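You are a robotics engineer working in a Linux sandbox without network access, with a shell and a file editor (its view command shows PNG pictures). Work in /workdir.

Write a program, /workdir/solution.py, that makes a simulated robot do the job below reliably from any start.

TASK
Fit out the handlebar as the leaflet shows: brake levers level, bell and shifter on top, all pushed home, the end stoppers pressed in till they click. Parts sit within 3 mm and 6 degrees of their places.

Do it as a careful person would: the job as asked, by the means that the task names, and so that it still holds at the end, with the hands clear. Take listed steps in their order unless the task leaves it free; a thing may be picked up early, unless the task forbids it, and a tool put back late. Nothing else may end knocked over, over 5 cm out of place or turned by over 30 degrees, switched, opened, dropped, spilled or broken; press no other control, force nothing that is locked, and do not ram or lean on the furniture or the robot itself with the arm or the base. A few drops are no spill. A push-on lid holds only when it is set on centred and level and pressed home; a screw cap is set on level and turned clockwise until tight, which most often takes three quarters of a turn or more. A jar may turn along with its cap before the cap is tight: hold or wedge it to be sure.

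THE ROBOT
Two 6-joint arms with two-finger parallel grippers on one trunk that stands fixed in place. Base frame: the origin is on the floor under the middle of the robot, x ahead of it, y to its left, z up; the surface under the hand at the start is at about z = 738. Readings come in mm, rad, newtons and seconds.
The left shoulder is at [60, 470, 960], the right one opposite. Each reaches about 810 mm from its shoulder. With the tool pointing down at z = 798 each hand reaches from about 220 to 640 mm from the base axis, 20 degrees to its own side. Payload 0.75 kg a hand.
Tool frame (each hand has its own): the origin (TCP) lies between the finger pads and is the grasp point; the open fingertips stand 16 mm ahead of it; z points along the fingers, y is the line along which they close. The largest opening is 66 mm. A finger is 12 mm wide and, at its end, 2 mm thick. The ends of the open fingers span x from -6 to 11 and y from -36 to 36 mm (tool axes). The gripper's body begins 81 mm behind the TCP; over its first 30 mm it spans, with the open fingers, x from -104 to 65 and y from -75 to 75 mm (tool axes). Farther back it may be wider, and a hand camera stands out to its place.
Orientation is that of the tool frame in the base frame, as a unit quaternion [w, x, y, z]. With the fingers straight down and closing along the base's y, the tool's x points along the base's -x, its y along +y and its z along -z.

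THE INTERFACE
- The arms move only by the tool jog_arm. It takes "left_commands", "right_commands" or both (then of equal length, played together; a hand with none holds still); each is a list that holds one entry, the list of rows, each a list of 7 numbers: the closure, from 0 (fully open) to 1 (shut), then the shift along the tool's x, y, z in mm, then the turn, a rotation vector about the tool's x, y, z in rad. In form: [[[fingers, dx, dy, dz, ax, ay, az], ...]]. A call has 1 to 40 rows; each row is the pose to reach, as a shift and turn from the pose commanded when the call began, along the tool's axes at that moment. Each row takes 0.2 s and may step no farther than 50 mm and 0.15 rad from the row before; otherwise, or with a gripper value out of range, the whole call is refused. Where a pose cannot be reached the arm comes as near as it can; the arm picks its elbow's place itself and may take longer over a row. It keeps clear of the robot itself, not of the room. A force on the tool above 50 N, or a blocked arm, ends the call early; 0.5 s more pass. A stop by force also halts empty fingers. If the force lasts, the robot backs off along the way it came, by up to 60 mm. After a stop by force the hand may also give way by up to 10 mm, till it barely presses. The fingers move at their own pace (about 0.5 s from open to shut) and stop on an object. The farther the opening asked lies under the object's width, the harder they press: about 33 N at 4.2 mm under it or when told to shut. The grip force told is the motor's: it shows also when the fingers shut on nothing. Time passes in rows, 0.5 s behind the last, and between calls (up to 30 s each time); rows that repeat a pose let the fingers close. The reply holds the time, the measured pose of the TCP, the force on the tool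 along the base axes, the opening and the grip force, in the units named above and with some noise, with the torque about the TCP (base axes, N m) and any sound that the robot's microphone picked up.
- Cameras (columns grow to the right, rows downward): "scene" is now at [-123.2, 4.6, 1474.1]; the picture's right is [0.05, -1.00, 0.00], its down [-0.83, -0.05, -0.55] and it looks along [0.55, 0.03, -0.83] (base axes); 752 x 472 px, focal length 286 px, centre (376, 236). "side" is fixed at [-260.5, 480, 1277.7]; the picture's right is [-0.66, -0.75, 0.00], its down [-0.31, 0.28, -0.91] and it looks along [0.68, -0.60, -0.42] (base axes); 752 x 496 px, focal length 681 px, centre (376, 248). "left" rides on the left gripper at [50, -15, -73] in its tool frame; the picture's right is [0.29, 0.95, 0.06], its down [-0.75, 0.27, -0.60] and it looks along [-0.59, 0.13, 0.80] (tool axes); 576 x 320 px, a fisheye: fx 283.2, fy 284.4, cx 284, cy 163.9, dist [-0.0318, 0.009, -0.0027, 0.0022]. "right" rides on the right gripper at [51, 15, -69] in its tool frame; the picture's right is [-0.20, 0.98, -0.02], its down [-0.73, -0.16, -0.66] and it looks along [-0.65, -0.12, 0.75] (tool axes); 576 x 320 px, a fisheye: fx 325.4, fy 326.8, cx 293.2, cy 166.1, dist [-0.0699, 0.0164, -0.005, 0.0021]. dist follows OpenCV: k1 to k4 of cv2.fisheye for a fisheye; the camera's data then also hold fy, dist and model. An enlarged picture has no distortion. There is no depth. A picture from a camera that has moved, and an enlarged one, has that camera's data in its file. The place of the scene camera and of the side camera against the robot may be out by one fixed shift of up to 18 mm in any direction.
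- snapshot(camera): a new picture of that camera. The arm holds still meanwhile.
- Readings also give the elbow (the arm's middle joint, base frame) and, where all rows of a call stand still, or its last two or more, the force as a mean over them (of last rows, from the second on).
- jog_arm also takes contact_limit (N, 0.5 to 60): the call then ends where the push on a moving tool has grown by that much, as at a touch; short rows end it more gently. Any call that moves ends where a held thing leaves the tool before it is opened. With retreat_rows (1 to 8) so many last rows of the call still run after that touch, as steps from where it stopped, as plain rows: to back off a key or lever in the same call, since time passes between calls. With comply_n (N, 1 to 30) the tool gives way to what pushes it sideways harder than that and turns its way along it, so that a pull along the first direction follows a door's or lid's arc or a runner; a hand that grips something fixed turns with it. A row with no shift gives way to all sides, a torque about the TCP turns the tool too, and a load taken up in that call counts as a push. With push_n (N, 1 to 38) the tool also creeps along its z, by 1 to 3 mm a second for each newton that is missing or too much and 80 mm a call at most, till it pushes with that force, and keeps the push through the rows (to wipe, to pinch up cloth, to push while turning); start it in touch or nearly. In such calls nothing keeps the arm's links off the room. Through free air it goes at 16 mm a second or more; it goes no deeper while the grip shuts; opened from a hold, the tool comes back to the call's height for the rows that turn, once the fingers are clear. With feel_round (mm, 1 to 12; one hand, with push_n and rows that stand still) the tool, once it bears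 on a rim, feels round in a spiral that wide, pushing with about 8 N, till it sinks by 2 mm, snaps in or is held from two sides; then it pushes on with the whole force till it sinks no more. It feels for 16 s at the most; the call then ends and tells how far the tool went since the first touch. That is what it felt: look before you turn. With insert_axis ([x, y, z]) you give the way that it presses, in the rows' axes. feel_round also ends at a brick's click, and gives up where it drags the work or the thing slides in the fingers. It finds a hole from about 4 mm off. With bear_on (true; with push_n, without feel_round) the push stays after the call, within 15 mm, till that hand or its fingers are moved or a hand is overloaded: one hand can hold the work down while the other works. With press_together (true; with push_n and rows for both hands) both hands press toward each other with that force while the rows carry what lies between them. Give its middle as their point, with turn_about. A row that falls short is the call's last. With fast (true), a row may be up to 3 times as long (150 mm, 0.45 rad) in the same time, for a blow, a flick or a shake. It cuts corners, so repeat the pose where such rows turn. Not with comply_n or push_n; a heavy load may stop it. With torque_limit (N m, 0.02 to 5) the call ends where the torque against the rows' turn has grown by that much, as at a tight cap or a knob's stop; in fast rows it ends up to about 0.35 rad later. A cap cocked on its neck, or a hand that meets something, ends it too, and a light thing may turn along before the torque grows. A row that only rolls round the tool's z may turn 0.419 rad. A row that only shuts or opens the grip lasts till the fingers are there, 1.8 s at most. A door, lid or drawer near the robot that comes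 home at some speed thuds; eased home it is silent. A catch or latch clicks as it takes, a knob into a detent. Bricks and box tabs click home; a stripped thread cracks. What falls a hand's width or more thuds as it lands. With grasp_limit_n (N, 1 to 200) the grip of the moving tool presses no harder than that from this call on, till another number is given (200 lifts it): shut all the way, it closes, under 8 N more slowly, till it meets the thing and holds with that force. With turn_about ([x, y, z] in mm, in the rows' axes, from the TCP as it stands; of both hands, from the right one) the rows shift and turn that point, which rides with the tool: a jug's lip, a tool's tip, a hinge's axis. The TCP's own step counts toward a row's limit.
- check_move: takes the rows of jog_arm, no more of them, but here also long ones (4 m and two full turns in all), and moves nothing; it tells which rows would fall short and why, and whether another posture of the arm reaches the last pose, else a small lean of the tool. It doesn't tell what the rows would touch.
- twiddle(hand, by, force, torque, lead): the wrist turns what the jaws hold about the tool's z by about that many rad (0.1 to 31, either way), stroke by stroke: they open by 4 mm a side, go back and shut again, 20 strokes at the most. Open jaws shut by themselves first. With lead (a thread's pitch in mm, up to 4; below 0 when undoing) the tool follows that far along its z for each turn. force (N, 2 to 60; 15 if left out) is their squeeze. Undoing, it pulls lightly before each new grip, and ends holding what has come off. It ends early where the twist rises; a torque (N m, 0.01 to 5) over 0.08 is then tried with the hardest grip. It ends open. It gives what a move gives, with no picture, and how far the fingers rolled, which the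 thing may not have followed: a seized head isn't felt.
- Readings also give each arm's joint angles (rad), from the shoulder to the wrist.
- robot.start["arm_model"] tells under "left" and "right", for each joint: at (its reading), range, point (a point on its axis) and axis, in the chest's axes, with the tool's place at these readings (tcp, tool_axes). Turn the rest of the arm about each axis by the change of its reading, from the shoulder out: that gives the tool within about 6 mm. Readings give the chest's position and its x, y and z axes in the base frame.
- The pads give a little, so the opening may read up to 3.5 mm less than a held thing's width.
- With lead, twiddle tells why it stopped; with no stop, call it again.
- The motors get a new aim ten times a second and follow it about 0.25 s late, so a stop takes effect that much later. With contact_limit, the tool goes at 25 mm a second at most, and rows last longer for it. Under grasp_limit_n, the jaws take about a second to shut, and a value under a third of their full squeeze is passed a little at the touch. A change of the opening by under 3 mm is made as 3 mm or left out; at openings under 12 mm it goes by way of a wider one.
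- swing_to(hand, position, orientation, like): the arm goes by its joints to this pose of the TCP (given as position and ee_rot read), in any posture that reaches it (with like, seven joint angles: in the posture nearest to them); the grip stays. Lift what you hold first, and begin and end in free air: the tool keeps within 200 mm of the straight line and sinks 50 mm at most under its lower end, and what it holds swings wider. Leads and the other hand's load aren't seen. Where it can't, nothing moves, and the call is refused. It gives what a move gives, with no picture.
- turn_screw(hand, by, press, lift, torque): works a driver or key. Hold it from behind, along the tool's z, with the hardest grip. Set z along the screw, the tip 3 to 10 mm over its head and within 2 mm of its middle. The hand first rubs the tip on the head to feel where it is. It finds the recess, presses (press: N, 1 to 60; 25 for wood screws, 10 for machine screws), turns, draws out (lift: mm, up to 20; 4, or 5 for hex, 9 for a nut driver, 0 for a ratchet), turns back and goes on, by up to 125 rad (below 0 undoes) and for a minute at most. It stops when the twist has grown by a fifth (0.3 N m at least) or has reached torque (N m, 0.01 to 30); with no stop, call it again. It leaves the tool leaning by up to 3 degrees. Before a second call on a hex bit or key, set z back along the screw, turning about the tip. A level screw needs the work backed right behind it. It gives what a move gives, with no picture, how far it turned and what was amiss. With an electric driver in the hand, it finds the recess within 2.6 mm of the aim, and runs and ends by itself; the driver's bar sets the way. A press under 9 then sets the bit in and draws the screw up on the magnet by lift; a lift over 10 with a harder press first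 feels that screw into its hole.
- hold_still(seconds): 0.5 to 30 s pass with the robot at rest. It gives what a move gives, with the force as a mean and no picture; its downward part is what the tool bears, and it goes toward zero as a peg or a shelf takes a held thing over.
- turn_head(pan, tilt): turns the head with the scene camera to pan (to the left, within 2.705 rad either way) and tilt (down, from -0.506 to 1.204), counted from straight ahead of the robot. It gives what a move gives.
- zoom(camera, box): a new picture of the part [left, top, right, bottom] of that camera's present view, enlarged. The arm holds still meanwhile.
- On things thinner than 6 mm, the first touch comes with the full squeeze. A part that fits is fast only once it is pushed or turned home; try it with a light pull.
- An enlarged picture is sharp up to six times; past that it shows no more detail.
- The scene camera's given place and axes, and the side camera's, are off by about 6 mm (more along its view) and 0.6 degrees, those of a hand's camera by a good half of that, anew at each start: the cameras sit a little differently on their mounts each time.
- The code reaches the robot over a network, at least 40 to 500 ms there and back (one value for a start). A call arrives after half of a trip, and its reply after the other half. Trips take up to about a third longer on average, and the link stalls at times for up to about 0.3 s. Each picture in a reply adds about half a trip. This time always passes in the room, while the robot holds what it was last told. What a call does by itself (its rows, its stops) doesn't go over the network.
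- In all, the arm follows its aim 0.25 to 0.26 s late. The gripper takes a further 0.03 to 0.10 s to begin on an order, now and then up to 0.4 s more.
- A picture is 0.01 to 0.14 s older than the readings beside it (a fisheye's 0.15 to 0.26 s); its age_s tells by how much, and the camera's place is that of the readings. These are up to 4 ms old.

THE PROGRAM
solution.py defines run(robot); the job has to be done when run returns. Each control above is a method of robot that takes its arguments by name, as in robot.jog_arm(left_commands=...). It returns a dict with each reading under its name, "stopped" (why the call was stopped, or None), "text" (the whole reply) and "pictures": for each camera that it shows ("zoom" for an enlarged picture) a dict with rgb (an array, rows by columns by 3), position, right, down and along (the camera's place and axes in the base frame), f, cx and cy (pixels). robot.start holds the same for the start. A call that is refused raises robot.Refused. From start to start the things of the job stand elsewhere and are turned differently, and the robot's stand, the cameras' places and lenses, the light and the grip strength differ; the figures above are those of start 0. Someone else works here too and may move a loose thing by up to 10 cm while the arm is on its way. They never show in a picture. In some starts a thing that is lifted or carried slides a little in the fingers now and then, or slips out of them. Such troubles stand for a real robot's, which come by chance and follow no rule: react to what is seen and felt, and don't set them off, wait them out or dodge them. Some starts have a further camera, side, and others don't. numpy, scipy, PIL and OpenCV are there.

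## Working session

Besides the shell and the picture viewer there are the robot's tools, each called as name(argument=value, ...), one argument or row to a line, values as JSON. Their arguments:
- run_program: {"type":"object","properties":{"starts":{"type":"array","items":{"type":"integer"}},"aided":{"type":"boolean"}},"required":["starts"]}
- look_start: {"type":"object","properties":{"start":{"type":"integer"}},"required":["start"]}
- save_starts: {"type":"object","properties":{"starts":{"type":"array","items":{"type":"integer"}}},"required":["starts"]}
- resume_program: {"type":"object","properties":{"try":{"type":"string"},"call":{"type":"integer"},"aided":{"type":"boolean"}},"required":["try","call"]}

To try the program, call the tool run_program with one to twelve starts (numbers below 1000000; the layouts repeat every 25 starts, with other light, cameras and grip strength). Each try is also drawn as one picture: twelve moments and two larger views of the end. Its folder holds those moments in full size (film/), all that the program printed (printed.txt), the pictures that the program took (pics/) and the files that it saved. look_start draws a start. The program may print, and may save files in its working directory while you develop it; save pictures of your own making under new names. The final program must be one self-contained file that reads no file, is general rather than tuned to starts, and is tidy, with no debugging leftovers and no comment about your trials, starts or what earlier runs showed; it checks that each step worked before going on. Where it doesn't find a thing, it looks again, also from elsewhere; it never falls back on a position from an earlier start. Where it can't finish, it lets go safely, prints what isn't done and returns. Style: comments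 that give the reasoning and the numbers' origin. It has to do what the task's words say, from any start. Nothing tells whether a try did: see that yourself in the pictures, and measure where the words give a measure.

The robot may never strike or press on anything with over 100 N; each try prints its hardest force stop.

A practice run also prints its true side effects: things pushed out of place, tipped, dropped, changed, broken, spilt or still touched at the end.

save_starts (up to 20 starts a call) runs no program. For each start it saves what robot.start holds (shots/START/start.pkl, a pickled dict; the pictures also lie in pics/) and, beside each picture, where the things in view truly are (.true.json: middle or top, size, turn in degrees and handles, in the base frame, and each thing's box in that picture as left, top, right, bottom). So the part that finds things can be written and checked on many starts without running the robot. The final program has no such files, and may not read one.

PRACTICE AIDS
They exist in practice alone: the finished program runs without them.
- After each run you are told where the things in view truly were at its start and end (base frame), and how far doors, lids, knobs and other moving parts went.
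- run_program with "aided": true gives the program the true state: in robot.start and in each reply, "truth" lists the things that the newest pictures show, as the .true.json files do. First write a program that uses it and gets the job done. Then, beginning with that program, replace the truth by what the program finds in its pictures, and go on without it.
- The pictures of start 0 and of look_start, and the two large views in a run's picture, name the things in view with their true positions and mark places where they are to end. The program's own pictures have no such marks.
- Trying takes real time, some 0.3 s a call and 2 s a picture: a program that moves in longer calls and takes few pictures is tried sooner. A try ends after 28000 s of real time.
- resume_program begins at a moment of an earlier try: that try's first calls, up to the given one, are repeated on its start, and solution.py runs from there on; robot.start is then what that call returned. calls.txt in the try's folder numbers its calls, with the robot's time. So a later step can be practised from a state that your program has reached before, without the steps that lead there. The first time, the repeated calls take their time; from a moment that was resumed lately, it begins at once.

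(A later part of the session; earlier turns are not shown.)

View /workdir/v/o.png

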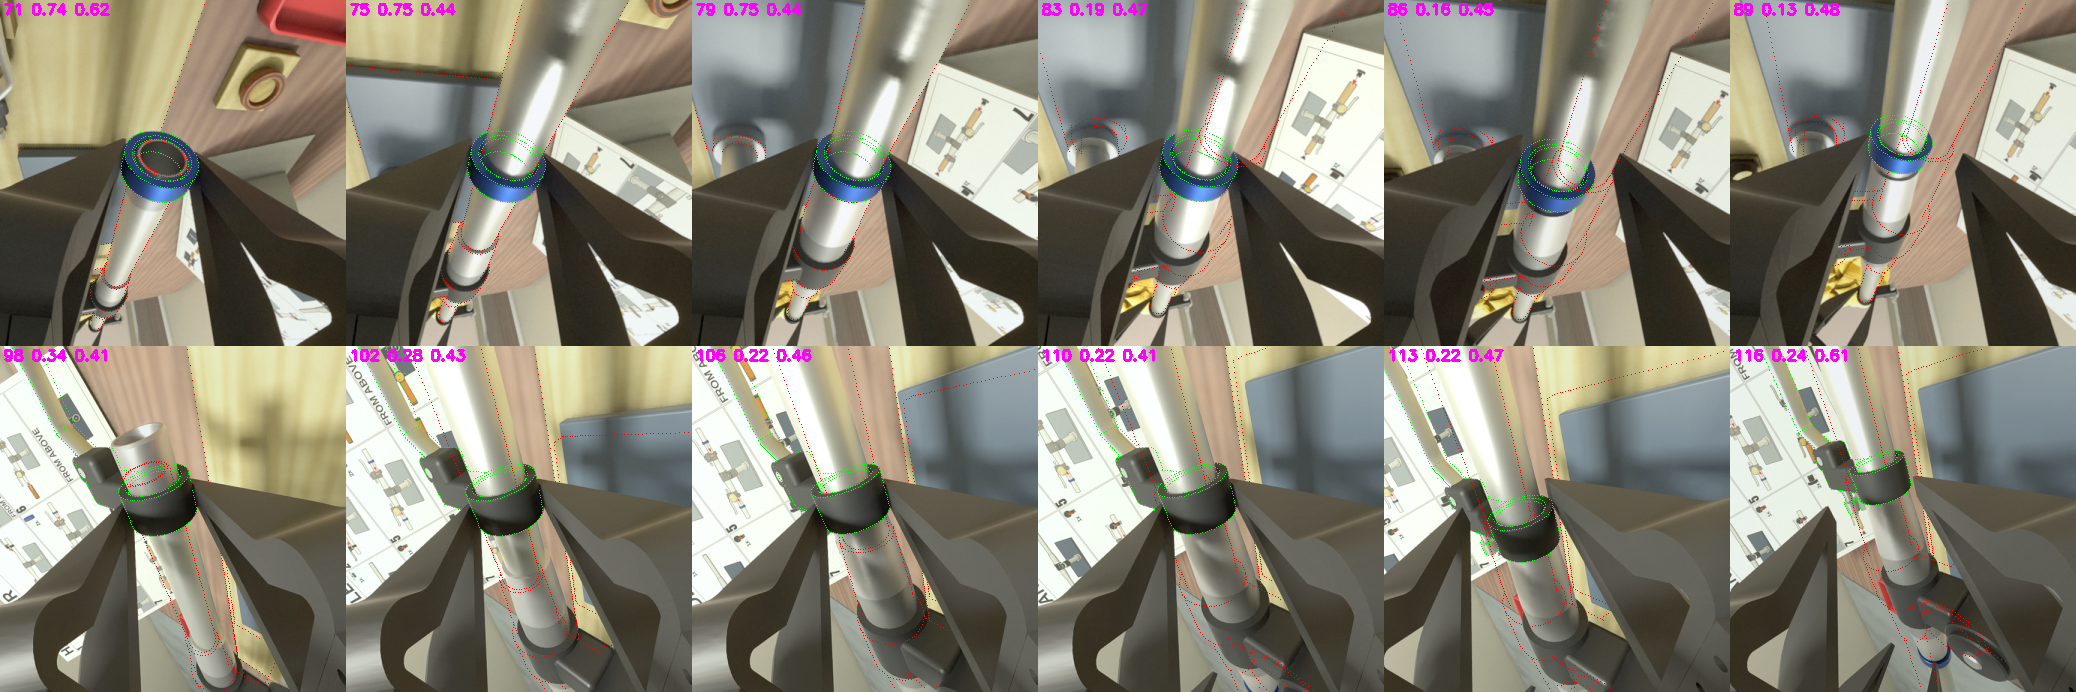

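```bash
cd /workdir && ls && ls src dev && wc -l src/*.py && cat src/a_geom.py src/b_mesh.py src/c_kit.py
```

```text
__pycache__
dev
dev_old
mk.sh
mont.py
ov.py
pics
runs
shots
solution.py
src
start0
tr.sh
v
dev:
D.json
all.py
base.py
bundle.py
e1.py
e2.py
e3.py
e4.py
harness.py
kin.py
lib.py
load.py
models.py
t1.py
t2.py

src:
a_geom.py
b_mesh.py
c_kit.py
d_fit.py
e_arm.py
f_job.py
   55 src/a_geom.py
  106 src/b_mesh.py
   72 src/c_kit.py
  155 src/d_fit.py
  257 src/e_arm.py
  139 src/f_job.py
  784 total
import cv2
import numpy as np
from numpy.linalg import inv
from scipy.optimize import least_squares
from scipy.spatial.transform import Rotation

X, Y, Z = np.eye(3)
DEG = np.pi / 180


# ---------------------------------------------------------------- geometry

def rot(vector):
    return cv2.Rodrigues(np.asarray(vector, float))[0]


def rotvec(matrix):
    return Rotation.from_matrix(matrix[:3, :3]).as_rotvec()


def frame(position=(0, 0, 0), axes=np.eye(3)):
    pose = np.eye(4)
    pose[:3, :3], pose[:3, 3] = axes, position
    return pose


def shift(x=0.0, y=0.0, z=0.0):
    return frame((x, y, z))


def turn(vector):
    return frame(axes=rot(vector))


def apply(pose, points):
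    return np.asarray(points, float) @ pose[:3, :3].T + pose[:3, 3]


def step(six):
    """The screw motion that shifts by six[:3] while it turns by six[3:]."""
    return frame(rot(six[3:] / 2) @ six[:3], rot(six[3:]))


def unstep(pose):
    turned = rotvec(pose)
    return np.r_[rot(-turned / 2) @ pose[:3, 3], turned]


def length(vectors):
    return np.linalg.norm(vectors, axis=-1)


def unit(vectors):
    return vectors / np.maximum(length(vectors), 1e-12)[..., None]


# ------------------------------------------------------------------ shapes
# A skin is a grid of points, rings by corners, closed round each ring.

def lathe(centre, axis, profile, corners=40):
    """Skin of a turned body; the profile runs (place along the axis, radius) up its outside."""
    axis = unit(np.asarray(axis, float))
    across = unit(np.cross(axis, X if abs(axis[0]) < 0.9 else Z))
    angle = np.arange(corners) * 2 * np.pi / corners
    spokes = np.outer(np.cos(angle), across) + np.outer(np.sin(angle), np.cross(axis, across))
    return np.array([centre + along * axis + radius * spokes for along, radius in profile])


def rod(centre, axis, start, end, radius, corners=24):
    return lathe(centre, axis, [(start, 0), (start, radius), (end, radius), (end, 0)], corners)


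def block(low, high, rounding):
    """Skin of a box with rounded edges: a ball whose eight octants are drawn apart."""
    low, high = np.add(low, rounding), np.subtract(high, rounding)
    quarter = np.linspace(0, np.pi / 2, 5)
    posts = [(high[0], high[1]), (low[0], high[1]), (low[0], low[1]), (high[0], low[1])]
    rings = [[(x + rounding * np.cos(up) * np.cos(a + k * np.pi / 2),
               y + rounding * np.cos(up) * np.sin(a + k * np.pi / 2), z + rounding * np.sin(up))
              for k, (x, y) in enumerate(posts) for a in quarter]
             for z, ups in ((low[2], quarter - np.pi / 2), (high[2], quarter)) for up in ups]
    return capped(rings)


def capped(rings):
    rings = np.asarray(rings, float)
    ends = np.broadcast_to(rings[[0, -1]].mean(1, keepdims=True), (2,) + rings.shape[1:])
    return np.concatenate([ends[:1], rings, ends[1:]])


def blade(path, half_width, half_height):
    """Skin of an oval rod bent along a path in the x-y plane."""
    path = np.c_[path, np.zeros(len(path))]
    runs = unit(np.diff(path, axis=0))
    ways = unit(np.r_[runs[:1], runs] + np.r_[runs, runs[-1:]])
    angle = np.arange(20) * np.pi / 10
    return capped([point + np.outer(np.cos(angle), half_width * np.cross(Z, way))
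                   + np.outer(np.sin(angle), half_height * Z) for point, way in zip(path, ways)])


def mirrored(skins):
    return [skin[:, ::-1] * [1, -1, 1] for skin in skins]


class Shape:
    """Skins joined into one rigid thing, with what is needed to draw its outline from anywhere."""

    def __init__(self, skins):
        points, quads, edges, sides, owner = [], [], [], [], []
        for number, skin in enumerate(skins):
            rings, corners = skin.shape[:2]
            at = sum(map(len, points)) + np.arange(rings * corners).reshape(rings, corners)
            face = sum(map(len, quads)) + np.arange((rings - 1) * corners).reshape(-1, corners)
            onward = np.roll(at, -1, 1)
            points.append(skin.reshape(-1, 3))
            quads.append(np.stack([at[:-1], onward[:-1], onward[1:], at[1:]], -1).reshape(-1, 4))
            for ends, faces in (((at[1:-1], onward[1:-1]), (face[:-1], face[1:])),
                                ((at[:-1], at[1:]), (np.roll(face, 1, 1), face))):
                edges.append(np.stack(ends, -1).reshape(-1, 2))
                sides.append(np.stack(faces, -1).reshape(-1, 2))
                owner.append(np.full(len(edges[-1]), number))
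        self.points, self.quads = np.concatenate(points), np.concatenate(quads)
        self.middle = (self.points.min(0) + self.points.max(0)) / 2
        self.radius = length(self.points - self.middle).max()
        corner = self.points[self.quads]
        self.normals = unit(np.cross(corner[:, 2] - corner[:, 0], corner[:, 3] - corner[:, 1]))
        self.levels = np.sum(self.normals * corner.mean(1), 1)
        edges, sides = np.concatenate(edges), np.concatenate(sides)
        real = (length(self.normals[sides]).min(1) > 0.5) & (
            length(np.diff(self.points[edges], axis=1)[:, 0]) > 1e-3)
        self.edges, self.sides, self.owner = edges[real], sides[real], np.concatenate(owner)[real]
        # A fold of over 35 degrees shows as a step in the shading.
        self.sharp = np.prod(self.normals[self.sides], axis=1).sum(1) < np.cos(35 * DEG)

    def facing(self, pose):
        """Which faces are turned to the camera; pose is the shape's in the camera's frame."""
        return self.normals @ inv(pose)[:3, 3] > self.levels + 1e-9

    def hides(self, pose, points, slack):
        """Which of these points (camera frame) lie more than slack behind the shape."""
        hidden = np.zeros(len(points), bool)
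        near = np.flatnonzero(length(np.cross(unit(points), apply(pose, self.middle))) < 1.1 * self.radius)
        if not len(near):
            return hidden
        points, front = points[near], self.facing(pose)
        corner = apply(pose, self.points)[self.quads[front]]
        normal = self.normals[front] @ pose[:3, :3].T
        ahead = corner[..., 2].min(1) > 1
        flat = corner[..., :2] / np.maximum(corner[..., 2:], 1)
        low = np.where(ahead[:, None], flat.min(1), -np.inf).astype(np.float32)
        high = np.where(ahead[:, None], flat.max(1), np.inf).astype(np.float32)
        u, v = (points[:, :2] / points[:, 2:]).astype(np.float32).T[..., None]
        ray, face = np.nonzero((u > low[:, 0]) & (u < high[:, 0]) & (v > low[:, 1]) & (v < high[:, 1]))
        walls = np.cross(corner, np.roll(corner, -1, 1))
        inside = (np.einsum('nkj,nj->nk', walls[face], points[ray]) <= 1e-9).all(1)
        ray, face = ray[inside], face[inside]
        reach = np.sum(normal * corner.mean(1), 1)[face] / np.minimum(
            np.sum(normal[face] * unit(points[ray]), 1), -1e-9)
        hidden[near[ray[reach < length(points[ray]) - slack]]] = True
        return hidden



# The kit, measured in pictures. It comes a few percent larger or smaller as a whole, so it is
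# given in its own millimetres, in which the board is 310 by 620. The kit's frame lies in the
# middle of the board's top, x away from the robot, y to the left. A part's frame lies in the
# middle of its ring (the stopper's under its head), turned as it sits on the bar's left half.

ORIGIN = np.zeros(3)
BAR = np.array([95.3, 0, 125.8])
BAR_END, BAR_SHOULDER, BAR_RADIUS = 238.4, 85.1, 11.1


def ring(width):
    half = [(0, 11.42), (1 - width / 2, 11.42), (-width / 2, 12.4), (-width / 2, 15.45)]
    return lathe(ORIGIN, Y, half + [(-along, radius) for along, radius in half[::-1]])


def stand_skins():
    tube = [(22, 15.9), (44, 15.9), (BAR_SHOULDER, 13.25), (BAR_SHOULDER, BAR_RADIUS), (150, BAR_RADIUS),
            (200, BAR_RADIUS), (BAR_END - 1.35, BAR_RADIUS), (BAR_END, 10.3), (BAR_END, 9.25), (150, 9.25)]
    post = [(14.4, 22), (29.7, 22), (29.7, 14.3), (105.8, 14.3), (105.8, 19.4), (145, 19.4), (145, 16),
            (149.2, 16), (149.2, 0)]
    return [block((-155, -310, -0.6), (155, 310, 0), 0.25), block((10, -119.7, 0), (140, 119.7, 14.4), 1.5),
            lathe(40.1 * X, Z, post), block((52, -14, 111.8), (83, 14, 139.8), 3),
            rod(BAR, Y, -22, 22, 20.5, 40), lathe(BAR, Y, tube), lathe(BAR, -Y, tube)]


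def lever_skins():
    return [ring(17.9), block((13.5, -8.5, -7.8), (49.5, 8.5, 7.8), 2),
            block((30.5, 5.6, -7.7), (53.6, 21.7, 7.7), 3),
            lathe(41 * X, Y, [(-30, 0), (-30, 5), (-21, 5), (-21, 3), (-8.5, 3)], 20),
            blade([(44, 18.6), (60.2, 33.9), (60, 86.5), (68.8, 104.6)], 2.5, 6)]


def footed_ring():
    return [ring(15.8), block((-11, -8.4, -22), (11, 8.4, -13.5), 1)]


def bell_skins():
    dome = [(20.9, 0), (20.9, 22.45), (27.6, 22.45), (35.6, 19.3), (41.3, 10.8), (44.1, 3), (44.1, 0)]
    return footed_ring() + [lathe(ORIGIN, Z, dome), block((-31, -4, 17), (-8, 4, 20.5), 1)]


def shifter_skins():
    dial = [(19.1, 0), (19.1, 17), (32.4, 17), (33.45, 16.55), (33.9, 15.5), (33.9, 0)]
    return footed_ring() + [lathe(ORIGIN, Z, dial), block((-39.9, -5.9, 23.3), (-12, 5.9, 30.8), 2.5)]


def grip_skins():
    end = [(0, 11.6), (-54.1, 11.6), (-54.1, 15.2), (-51.9, 15.75)]
    ribs = [(crest + along, radius) for crest in np.linspace(-49, 49, 18)
            for along, radius in ((-1.9, 14.95), (-0.6, 15.8), (0.6, 15.8), (1.9, 14.95))]
    return [lathe(ORIGIN, Y, end + ribs + [(-along, radius) for along, radius in end[::-1]], 32)]


def stopper_skins():
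    barbs = [(crest + along, radius) for crest in (-15, -10, -5) for along, radius in ((0, 8.8), (2.5, 8.45))]
    head = [(0, 8.45), (0, 15.5), (7.05, 15.5), (9.6, 9.3), (9.7, 0)]
    return [lathe(ORIGIN, Y, [(-18, 0), (-18, 7.35)] + barbs + head)]


def finger_skins(sections):
    """One shut finger in true mm and tool axes, from sections (z, x from, x to, y from, y to)."""
    return [capped([[(x1, y1, z), (x0, y1, z), (x0, y0, z), (x1, y0, z)] for z, x0, x1, y0, y1 in sections])]


STAND = Shape(stand_skins())
FINGER_TIP = [(-26, -17.8, 14.9, 3.95, 20), (16, -3.2, 7, 0, 0.1)]
FINGER_ROOT = [(-81, -24, 20, 8, 28), (-56, -29, 26, 6.5, 27), (-44, -25, 28, 5.4, 26), (-35, -21.5, 26, 4.6, 25),
               (-30, -19.7, 17.5, 4.1, 23)]
FINGERS = {1: Shape(finger_skins(FINGER_ROOT + FINGER_TIP)),
           -1: Shape(mirrored(finger_skins(FINGER_ROOT + FINGER_TIP)))}
```

```bash
cd /workdir && cat src/d_fit.py
```

```text
# ------------------------------------------------------- fitting to pictures

class View:
    """An enlarged, and so undistorted, picture with its colour gradients."""

    def __init__(self, picture, scale=1.0):
        self.picture = picture
        self.rgb = cv2.resize(picture['rgb'], None, fx=scale, fy=scale, interpolation=cv2.INTER_AREA)
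        self.f = scale * picture['f']
        self.centre = scale * np.array([picture['cx'], picture['cy']]) - 0.5
        self.size = np.array(self.rgb.shape[1::-1])
        # The root evens out the contrast of edges in dark and in bright parts.
        tone = cv2.GaussianBlur(16 * np.sqrt(self.rgb.astype(np.float32) + 8), (0, 0), 0.9)
        self.slopes = [cv2.Sobel(tone, cv2.CV_32F, 1 - k, k, scale=1 / 8) for k in (0, 1)]

    def project(self, points):
        return self.centre + self.f * points[..., :2] / np.maximum(points[..., 2:], 1e-3)

    def shows(self, pixels, margin=3):
        return ((pixels > margin) & (pixels < self.size - 1 - margin)).all(-1)

    def contrast(self, pixels, normals):
        """Strength of an edge that runs square to each normal, at its row of pixels."""
        nu, nv = normals.T.astype(np.float32)[..., None, None]
        tangents = normals[:, None, ::-1] * [-1, 1]
        du, dv = (sum(cv2.remap(slope, (pixels + k * tangents).astype(np.float32), None, cv2.INTER_LINEAR)
                      for k in (-1.5, 0, 1.5)) / 3 for slope in self.slopes)
        return np.maximum(length(du * nu + dv * nv) - 1.5 * length(dv * nu - du * nv), 0)


class Outline:
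    """Evenly spaced points on those edges of a shape that a view should show."""

    def __init__(self, view, shape, pose, screens=(), spacing=5.0):
        self.view = view
        front = shape.facing(pose)[shape.sides]
        rim = front[:, 0] != front[:, 1]
        chosen = np.flatnonzero(rim | (shape.sharp & front[:, 0]))
        ends = apply(pose, shape.points)[shape.edges[chosen]]
        span = view.f * length(np.diff(unit(ends), axis=1)[:, 0]) / spacing
        total = np.cumsum(span)
        marks = np.arange(0.5, total[-1])
        index = np.searchsorted(total, marks)
        share = 1 - (total[index] - marks) / span[index]
        edge = chosen[index]
        first, second = shape.points[shape.edges[edge]].transpose(1, 0, 2)
        points = first + share[:, None] * (second - first)
        seen = apply(pose, points)
        keep = np.flatnonzero((seen[:, 2] > 10) & view.shows(view.project(seen)))
        keep = keep[~shape.hides(pose, seen[keep], 0.4)]
        for screen, place in screens:
            keep = keep[~screen.hides(place, seen[keep], 0.4)]
        self.edge, self.share, self.points = edge[keep], share[keep], points[keep]
        self.rim, self.owner = rim[self.edge], shape.owner[self.edge]
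        # The plane through the lens and an edge gives the edge's normal in the picture.
        plane = np.cross(seen[keep], (second - first)[keep] @ pose[:3, :3].T)
        outward = shape.normals[shape.sides[self.edge]].sum(1) @ pose[:3, :3].T
        self.normals = unit(plane[:, :2] * np.where(np.sum(plane * outward, 1) < 0, -1, 1)[:, None])
        self.pixels = view.project(seen[keep])
        self.weight = np.where(self.rim, 1.0, 0.5)

    def search(self, reach):
        """Notes, along each point's normal, the strongest few edges within reach pixels."""
        steps = np.arange(-reach - 1, reach + 2.0)
        strength = self.view.contrast(self.pixels[:, None] + steps[:, None] * self.normals[:, None],
                                      self.normals)
        before, here, after = strength[:, :-2], strength[:, 1:-1], strength[:, 2:]
        peak = np.where((here > before) & (here >= after), here, 0)
        place = steps[1:-1] + 0.5 * (after - before) / np.maximum(2 * here - before - after, 1e-6)
        best = np.argsort(-peak, axis=1)[:, :4]
        peak = np.take_along_axis(peak, best, 1)
        self.offsets = np.where(peak > 0, np.take_along_axis(place, best, 1), 1e3)
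        # Grain gives slopes of about 1; a real edge has several times that.
        self.belief = peak ** 2 / (peak ** 2 + 2.5 ** 2) * np.sqrt(peak / (peak[:, :1] + 1e-6))

    def match(self, pose, blur):
        """Each point's miss in pixels, and the trust in it."""
        moved = np.sum((self.view.project(apply(pose, self.points)) - self.pixels) * self.normals, 1)
        misses = self.offsets - moved[:, None]
        odds = self.belief * np.exp(-0.5 * np.minimum((misses / blur) ** 2, 60))
        return np.sum(odds * misses, 1) / (odds.sum(1) + 1e-12), odds.max(1)

    def slopes(self, pose):
        """By how many pixels a step of the pose moves each point along its normal."""
        seen = apply(pose, self.points)
        pull = np.c_[self.normals, -np.sum(self.normals * seen[:, :2], 1) / seen[:, 2]]
        pull = (pull * (self.view.f / seen[:, 2:])) @ pose[:3, :3]
        return np.c_[pull, np.cross(self.points, pull)]


class Fit:
    """A fitted pose, its scatter, and the share and number of outline points that lie on edges."""

    def __init__(self, pose, scatter, score=0.0, count=0):
        self.pose, self.scatter, self.score, self.count = pose, scatter, score, count


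def scatter_of(mm, degrees):
    """Covariance of a pose that is unsure by so much along and about its three axes."""
    return np.diag(np.r_[np.ones(3) * mm, np.ones(3) * degrees * DEG] ** 2)


def fit(view, shape, prior, scatter, screens=(), start=None, blurs=(6, 3, 1.5, 1)):
    """Moves a shape (poses in the camera's frame) till its outline lies on the view's edges.

    scatter tells how far it may be off the prior. Edges attract from blur pixels away, less at
    each stage; screens are other shapes, with their poses, that may hide some of it.
    """
    pose = prior if start is None else start
    stiffness = inv(scatter)
    for blur in blurs:
        outline = Outline(view, shape, pose, screens, 4 + blur)
        if len(outline.points) < 8:
            return Fit(prior, scatter)
        outline.search(int(2.5 * blur + 2))
        for _ in range(7):
            (miss, trust), slope = outline.match(pose, blur), outline.slopes(pose)
            # Neighbouring points err alike, so each counts for a quarter of a measurement.
            weighted = slope.T * (outline.weight * trust / (trust + 0.2) / (2 * blur) ** 2)
            information = weighted @ slope + stiffness
            pull = weighted @ miss + stiffness @ unstep(inv(pose) @ prior)
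            pose = pose @ step(np.linalg.solve(information, pull))
    return Fit(pose, inv(information), np.average(trust, weights=outline.weight), outline.weight @ trust)


def best_fit(view, shape, prior, scatter, screens=()):
    """The best of several fits, the more the less sure the prior is: one may catch wrong edges."""
    outline = Outline(view, shape, prior, screens, 10)
    if len(outline.points) < 8:
        return Fit(prior, scatter)
    slope = outline.slopes(prior)
    tries = int(min(2 + np.mean(np.sum(slope @ scatter * slope, 1)) / 15, 30))
    draws = np.random.default_rng(0).normal(size=(tries, 6)) @ np.linalg.cholesky(scatter).T
    rough = [fit(view, shape, prior, scatter, screens, prior @ step(draw), (10, 5, 2.5)) for draw in draws]
    rough.append(fit(view, shape, prior, scatter, screens, prior, (4, 2.5)))
    return fit(view, shape, prior, scatter, screens, max(rough, key=lambda f: f.score).pose, (2, 1.3, 1))


def sweep(view, camera, shape, poses, reach, most=4):
    """Shifts each pose over a level grid, reach mm each way, and gives the likeliest places."""
    found = []
    for pose in poses:
        seen = inv(camera) @ pose
        outline = Outline(view, shape, seen, (), 2.5)
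        if len(outline.points) < 8:
            continue
        some = slice(None, None, 1 + len(outline.points) // 200)
        steps = np.arange(-reach, reach, 1.5 * length(seen[:3, 3]) / view.f)
        shifts = np.stack(np.meshgrid(steps, steps, 0), -1).reshape(-1, 3)
        pixels = view.project(apply(seen, outline.points[some])[:, None] + shifts @ camera[:3, :3])
        strength = view.contrast(pixels, outline.normals[some])
        votes = np.average(strength / (strength + 4), 0, outline.weight[some])
        found.append((votes.max(), frame(shifts[votes.argmax()]) @ pose))
    return [pose for _, pose in sorted(found, key=lambda vote: -vote[0])[:most]]
```

```bash
cd /workdir && cat src/e_arm.py
```

```text
# -------------------------------------------------------------------- arms

JOINTS = [0, 1, 3, 4, 5, 6]             # the readings' third joint is a dummy
JOINT_AXES = (Z, Y, Y, Z, Y, Z)
FINGERTIPS = shift(1.9, 0, 16)          # the point between the fingers' ends, from the TCP
WIDEST = 66.0
# What stands between an arm's readings and the hand's true place in the kit. REST is whatever
# the others leave unexplained, about half a millimetre; it holds only near where it was seen.
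ZEROS, SAG, MOUNT, KIT, REST, SIZE = (*(slice(k, k + 6) for k in range(0, 30, 6)), 30)
REST_SCATTER = scatter_of(0.5, 0.2)
STIFFNESS = np.array([43, 120, 200, 78, 37, 10.4]) * 1e3


def picture_pose(picture):
    axes = np.transpose([picture['right'], picture['down'], picture['along']])
    return frame(picture['position'], Rotation.from_matrix(axes).as_matrix())


def scaled(pose, factor):
    return frame(pose[:3, 3] * factor, pose[:3, :3])


def blend(first, second, share):
    turned = first[:3, :3] @ rot(share * rotvec(inv(first) @ second))
    return frame(first[:3, 3] + share * (second[:3, 3] - first[:3, 3]), turned)


class Arm:
    """One arm, steered by where its fingertips truly are in the kit's frame.

    Two things are learnt as it works: from its camera, how the true pose differs from the
    readings; from the readings, how far each joint stays behind its command.
    """

    def __init__(self, robot, name, side):
        self.robot, self.name, self.side = robot, name, side
        start = robot.start
        model = start['arm_model'][name]
        points = np.array(model['point'] + [model['tcp']])[[1, 3, 5, 7]]
        self.shoulder = points[0] + start['chest position']
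        self.links = length(np.diff(points, axis=0))
        self.read(start)
        self.aim, self.opening = self.q, WIDEST
        senses = np.sign(np.sum(self.chain(self.q)[1][3:].T * np.array(model['axis'])[JOINTS], 1))
        travel = np.array(model['range'])[JOINTS].T - np.array(model['at'])[JOINTS]
        self.low, self.high = np.sort(self.q + senses * travel, axis=0)
        self.lens = start['pictures'][name]
        self.bracket = inv(self.reading) @ picture_pose(self.lens)
        self.kit = np.eye(4)
        self.errors = np.zeros(31)
        self.errors[SAG], self.errors[SIZE] = [0, 0, 0.003, 0.004, 0, 0], 0.96
        self.doubt = np.diag(np.r_[0.015, 0.015, 0.02, 0.05, 0.04, 0.06, 0, 0.0015, 0.002, 0.004, 0.006, 0,
                                   3.5, 3.5, 3.5, 0.007, 0.007, 0.007, 18, 18, 18, 0.004, 0.004, 0.015,
                                   np.sqrt(np.diag(REST_SCATTER)), 0.03] ** 2)
        # A joint comes to rest droop plus or minus play (rad) short of its command.
        self.lags = np.array([[0, -25, -6, 0, 0, 0], [3, 20, 5, 4, 4, 5.5]]).T / 1e3
        self.lag_doubt = np.array([np.diag([0.005, 0.25 * play]) ** 2 for play in self.lags[:, 1]])

    # Kinematics. Joint angles count from an arm that points straight up.

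    def chain(self, q):
        """The TCP's pose in the base frame, and its Jacobian."""
        pose, places, axes = frame(self.shoulder), [], []
        upper, fore, hand = self.links
        for angle, axis, link in zip(q, JOINT_AXES, (0, upper, fore, 0, hand, 0)):
            places.append(pose[:3, 3])
            axes.append(pose[:3, :3] @ axis)
            pose = pose @ turn(angle * axis) @ shift(z=link)
        return pose, np.c_[np.cross(axes, pose[:3, 3] - places), axes].T

    def angles(self, pose):
        """The joint angles for a pose of the TCP; beyond its reach the elbow is straight."""
        upper, fore, hand = self.links
        wrist = apply(pose, -hand * Z) - self.shoulder
        bend = np.arccos(np.clip((wrist @ wrist - upper ** 2 - fore ** 2) / (2 * upper * fore), -1, 1))
        lean = np.arccos(unit(wrist)[2]) - np.arctan2(fore * np.sin(bend), upper + fore * np.cos(bend))
        heading = np.arctan2(wrist[1], wrist[0])
        rest = rot(-(lean + bend) * Y) @ rot(-heading * Z) @ pose[:3, :3]
        return np.array([heading, lean, bend, np.arctan2(rest[1, 2], rest[0, 2]),
                         np.arccos(np.clip(rest[2, 2], -1, 1)), np.arctan2(rest[2, 1], -rest[2, 0])])

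    def bending(self, q, errors):
        """True less read angles: wrong zeros, and sag by the lever of the hand's weight."""
        pose, jacobian = self.chain(q)
        levers = (jacobian[:3].T + np.cross(jacobian[3:].T, -130 * pose[:3, 2]))[:, 2] / -100
        return errors[ZEROS] + errors[SAG] * levers

    def place(self, on_tool, q, errors):
        tool = self.chain(q + self.bending(q, errors))[0] @ step(errors[REST])
        return scaled(inv(self.kit @ step(errors[KIT])) @ tool @ on_tool, 1 / errors[SIZE])

    def hand(self, q=None):
        return self.place(FINGERTIPS, self.q if q is None else q, self.errors)

    def camera(self, errors=None):
        errors = self.errors if errors is None else errors
        return self.place(self.bracket @ step(errors[MOUNT]), self.q, errors)

    def solve(self, hand):
        """The readings at which the hand truly has this pose."""
        tips = self.kit @ step(self.errors[KIT]) @ scaled(hand, self.errors[SIZE])
        q = self.angles(tips @ inv(step(self.errors[REST]) @ FINGERTIPS))
        return q - self.bending(q, self.errors)

    def ease(self, hand):
        """1 for a pose well clear of joint stops and of a straight elbow or wrist, 0 at any of them."""
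        q = self.solve(hand)
        return min(1, q[2] / 0.9, q[4] / 0.5, min((q - self.low).min(), (self.high - q).min()) / 0.15)

    # Moving.

    def read(self, reply):
        w, *xyz = reply[self.name + '_ee_rot']
        self.reading = frame(reply[self.name + '_position'], Rotation.from_quat([*xyz, w]).as_matrix())
        self.q = self.angles(self.reading)
        self.width = reply[self.name + '_grip_width']
        self.reply = reply

    def follow(self, reply):
        before = self.reading
        self.read(reply)
        moved = unstep(inv(before) @ self.reading)
        fading = np.ones(31)
        fading[REST] = kept = np.exp(-length(moved[:3]) / 150 - length(moved[3:]) / 0.6)
        self.errors *= fading
        self.doubt *= np.outer(fading, fading)
        self.doubt[REST, REST] += (1 - kept ** 2) * REST_SCATTER

    def swing(self, pose):
        """Goes through free air to a pose of the TCP in the base frame, which also resets the command."""
        x, y, z, w = Rotation.from_matrix(pose[:3, :3]).as_quat().tolist()
        self.follow(self.robot.swing_to(hand=self.name, position=pose[:3, 3].tolist(), orientation=[w, x, y, z]))
        self.aim = self.angles(pose)

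    def lag_terms(self, q, ways):
        """The shoulder's droop and friction grow with the reach; the other joints' stay."""
        load = np.ones(6)
        load[1] = length((self.chain(q)[0][:3, 3] - self.shoulder)[:2]) / 500
        return np.c_[load, load * ways]

    def send(self, aims, **options):
        """Plays joint commands as rows; gives the reason if the robot stopped them."""
        fine = [self.aim]
        for aim in aims:
            last = fine[-1]
            hop = unstep(inv(self.chain(last)[0]) @ self.chain(aim)[0])
            count = 1 + int(max(length(hop[:3]) / 44, length(hop[3:]) / 0.13, abs(aim - last).max() / 0.2))
            fine += list(np.linspace(last, aim, count + 1)[1:])
        for first in range(1, len(fine), 40):
            batch = fine[first:first + 40]
            moves = [inv(self.chain(self.aim)[0]) @ self.chain(aim)[0] for aim in batch]
            rows = [np.r_[1 - self.opening / WIDEST, move[:3, 3], rotvec(move)].tolist() for move in moves]
            self.follow(self.robot.jog_arm(**{self.name + '_commands': [rows]}, **options))
            self.aim = batch[-1]
            if self.reply['stopped']:
                self.aim = self.q
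                return self.reply['stopped']
        return None

    def play(self, path, force=None, free=True, rest=2):
        """Leads the joints through a list of postures, each command ahead by that joint's lag.

        force (N, kit axes, one for all postures or one each) is added through the joints' springs.
        In free air the miss at the end corrects the lags.
        """
        forces = np.broadcast_to(ORIGIN if force is None else force, (len(path), 3)) @ self.kit[:3, :3].T
        aims, last = [], self.q
        for q, push in zip(path, forces):
            terms = self.lag_terms(q, np.clip((q - last) / 0.001, -1, 1))
            lag = np.sum(terms * self.lags, 1) + self.chain(q)[1][:3].T @ push / STIFFNESS
            aims += [q + lag] if aims else [last + lag, q + lag]
            last = q
        stopped = self.send(aims + rest * aims[-1:])
        if free and not stopped:
            for joint in np.flatnonzero(abs(terms[:, 1]) >= terms[:, 0]):
                doubt = self.lag_doubt[joint] + np.diag([0.0012, 0.0002]) ** 2
                gain = doubt @ terms[joint] / (terms[joint] @ doubt @ terms[joint] + 0.0025 ** 2)
                self.lags[joint] += gain * np.clip(last[joint] - self.q[joint], -0.02, 0.02)
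                self.lag_doubt[joint] = doubt - np.outer(gain, terms[joint] @ doubt)
        return stopped

    def line(self, start, goal, stride):
        hop = unstep(inv(start) @ goal)
        count = 1 + int(max(length(hop[:3]) / stride, length(hop[3:]) / 0.1))
        return [self.solve(blend(start, goal, (k + 1) / count)) for k in range(count)]

    def move(self, goal, stride=15, **how):
        return self.play(self.line(self.hand(), goal, stride), **how)

    def travel(self, *goals):
        """Long moves: the fingertips go straight, and the wrist turns joint by joint, never flipping."""
        path, start = [self.q], self.hand()
        for goal in goals:
            first, last = path[-1], self.solve(goal)
            count = 1 + int(max(length((goal - start)[:3, 3]) / 35, abs(last - first).max() / 0.1))
            for share in np.arange(1, count + 1) / count:
                turned = self.hand(first + share * (last - first))[:3, :3]
                path.append(self.solve(frame(blend(start, goal, share)[:3, 3], turned)))
            start = goal
        return self.play(path[1:])

    def settle(self, goal, within=0.7):
        for _ in range(6):
            if length((self.hand() - goal)[:3, 3]) < within:
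                return True
            self.move(goal)
        return False

    def fingers(self, opening, **options):
        self.opening = opening
        return self.send([self.aim] * 3, **options)

    # Seeing.

    def finger_screens(self):
        """The fingers and their poses in the camera's frame, shrunk or grown to the kit's measure."""
        tool = np.diag([1 / self.errors[SIZE]] * 3 + [1]) @ inv(self.bracket @ step(self.errors[MOUNT]))
        return [(finger, tool @ shift(y=way * self.width / 2)) for way, finger in FINGERS.items()]

    def view(self, target, angle):
        """A picture that reaches angle (rad) to all sides of a point in the kit."""
        x, y, z = apply(inv(self.camera()), target)
        bent = self.lens['f'] * np.arctan2(np.hypot(x, y), z) / max(np.hypot(x, y), 1e-6)
        size = np.array(self.lens['rgb'].shape[1::-1])
        half = np.minimum(self.lens['f'] * angle, size / 2)
        middle = np.clip([self.lens['cx'] + bent * x, self.lens['cy'] + bent * y], half, size - half)
        box = np.r_[middle - half, middle + half].round().tolist()
        return View(self.robot.zoom(camera=self.name, box=box)['pictures']['zoom'])

    def learn(self, view, shape, expected, screens, least):
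        """Fits a shape whose pose in the camera is expected(errors), and corrects the errors by it."""
        def slopes(errors):
            back = inv(expected(errors))
            return np.transpose([unstep(back @ expected(errors + nudge)) * 1e4 for nudge in np.eye(31) / 1e4])

        slope = slopes(self.errors)
        scatter = slope @ self.doubt @ slope.T + scatter_of(0.05, 0.02)
        found = best_fit(view, shape, expected(self.errors), scatter, screens)
        if found.score < least:
            return False
        change = np.zeros(31)
        for _ in range(3):
            gain = self.doubt @ slope.T @ inv(slope @ self.doubt @ slope.T + scatter_of(0.05, 0.02))
            change = gain @ (unstep(inv(expected(self.errors + change)) @ found.pose) + slope @ change)
            remains = np.eye(31) - gain @ slope
            slope = slopes(self.errors + change)
        self.errors += change
        self.doubt = remains @ self.doubt @ remains.T + gain @ (found.scatter + scatter_of(0.05, 0.02)) @ gain.T
        return True

    def learn_bracket(self, view):
        """The open fingers in the picture tell how the camera truly sits on the hand."""
        tip = [skin[1:] + self.width / 2 * Y for skin in finger_skins(FINGER_TIP)]
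        return self.learn(view, Shape(tip + mirrored(tip)),
                          lambda errors: inv(self.bracket @ step(errors[MOUNT])), (), 0.35)
```

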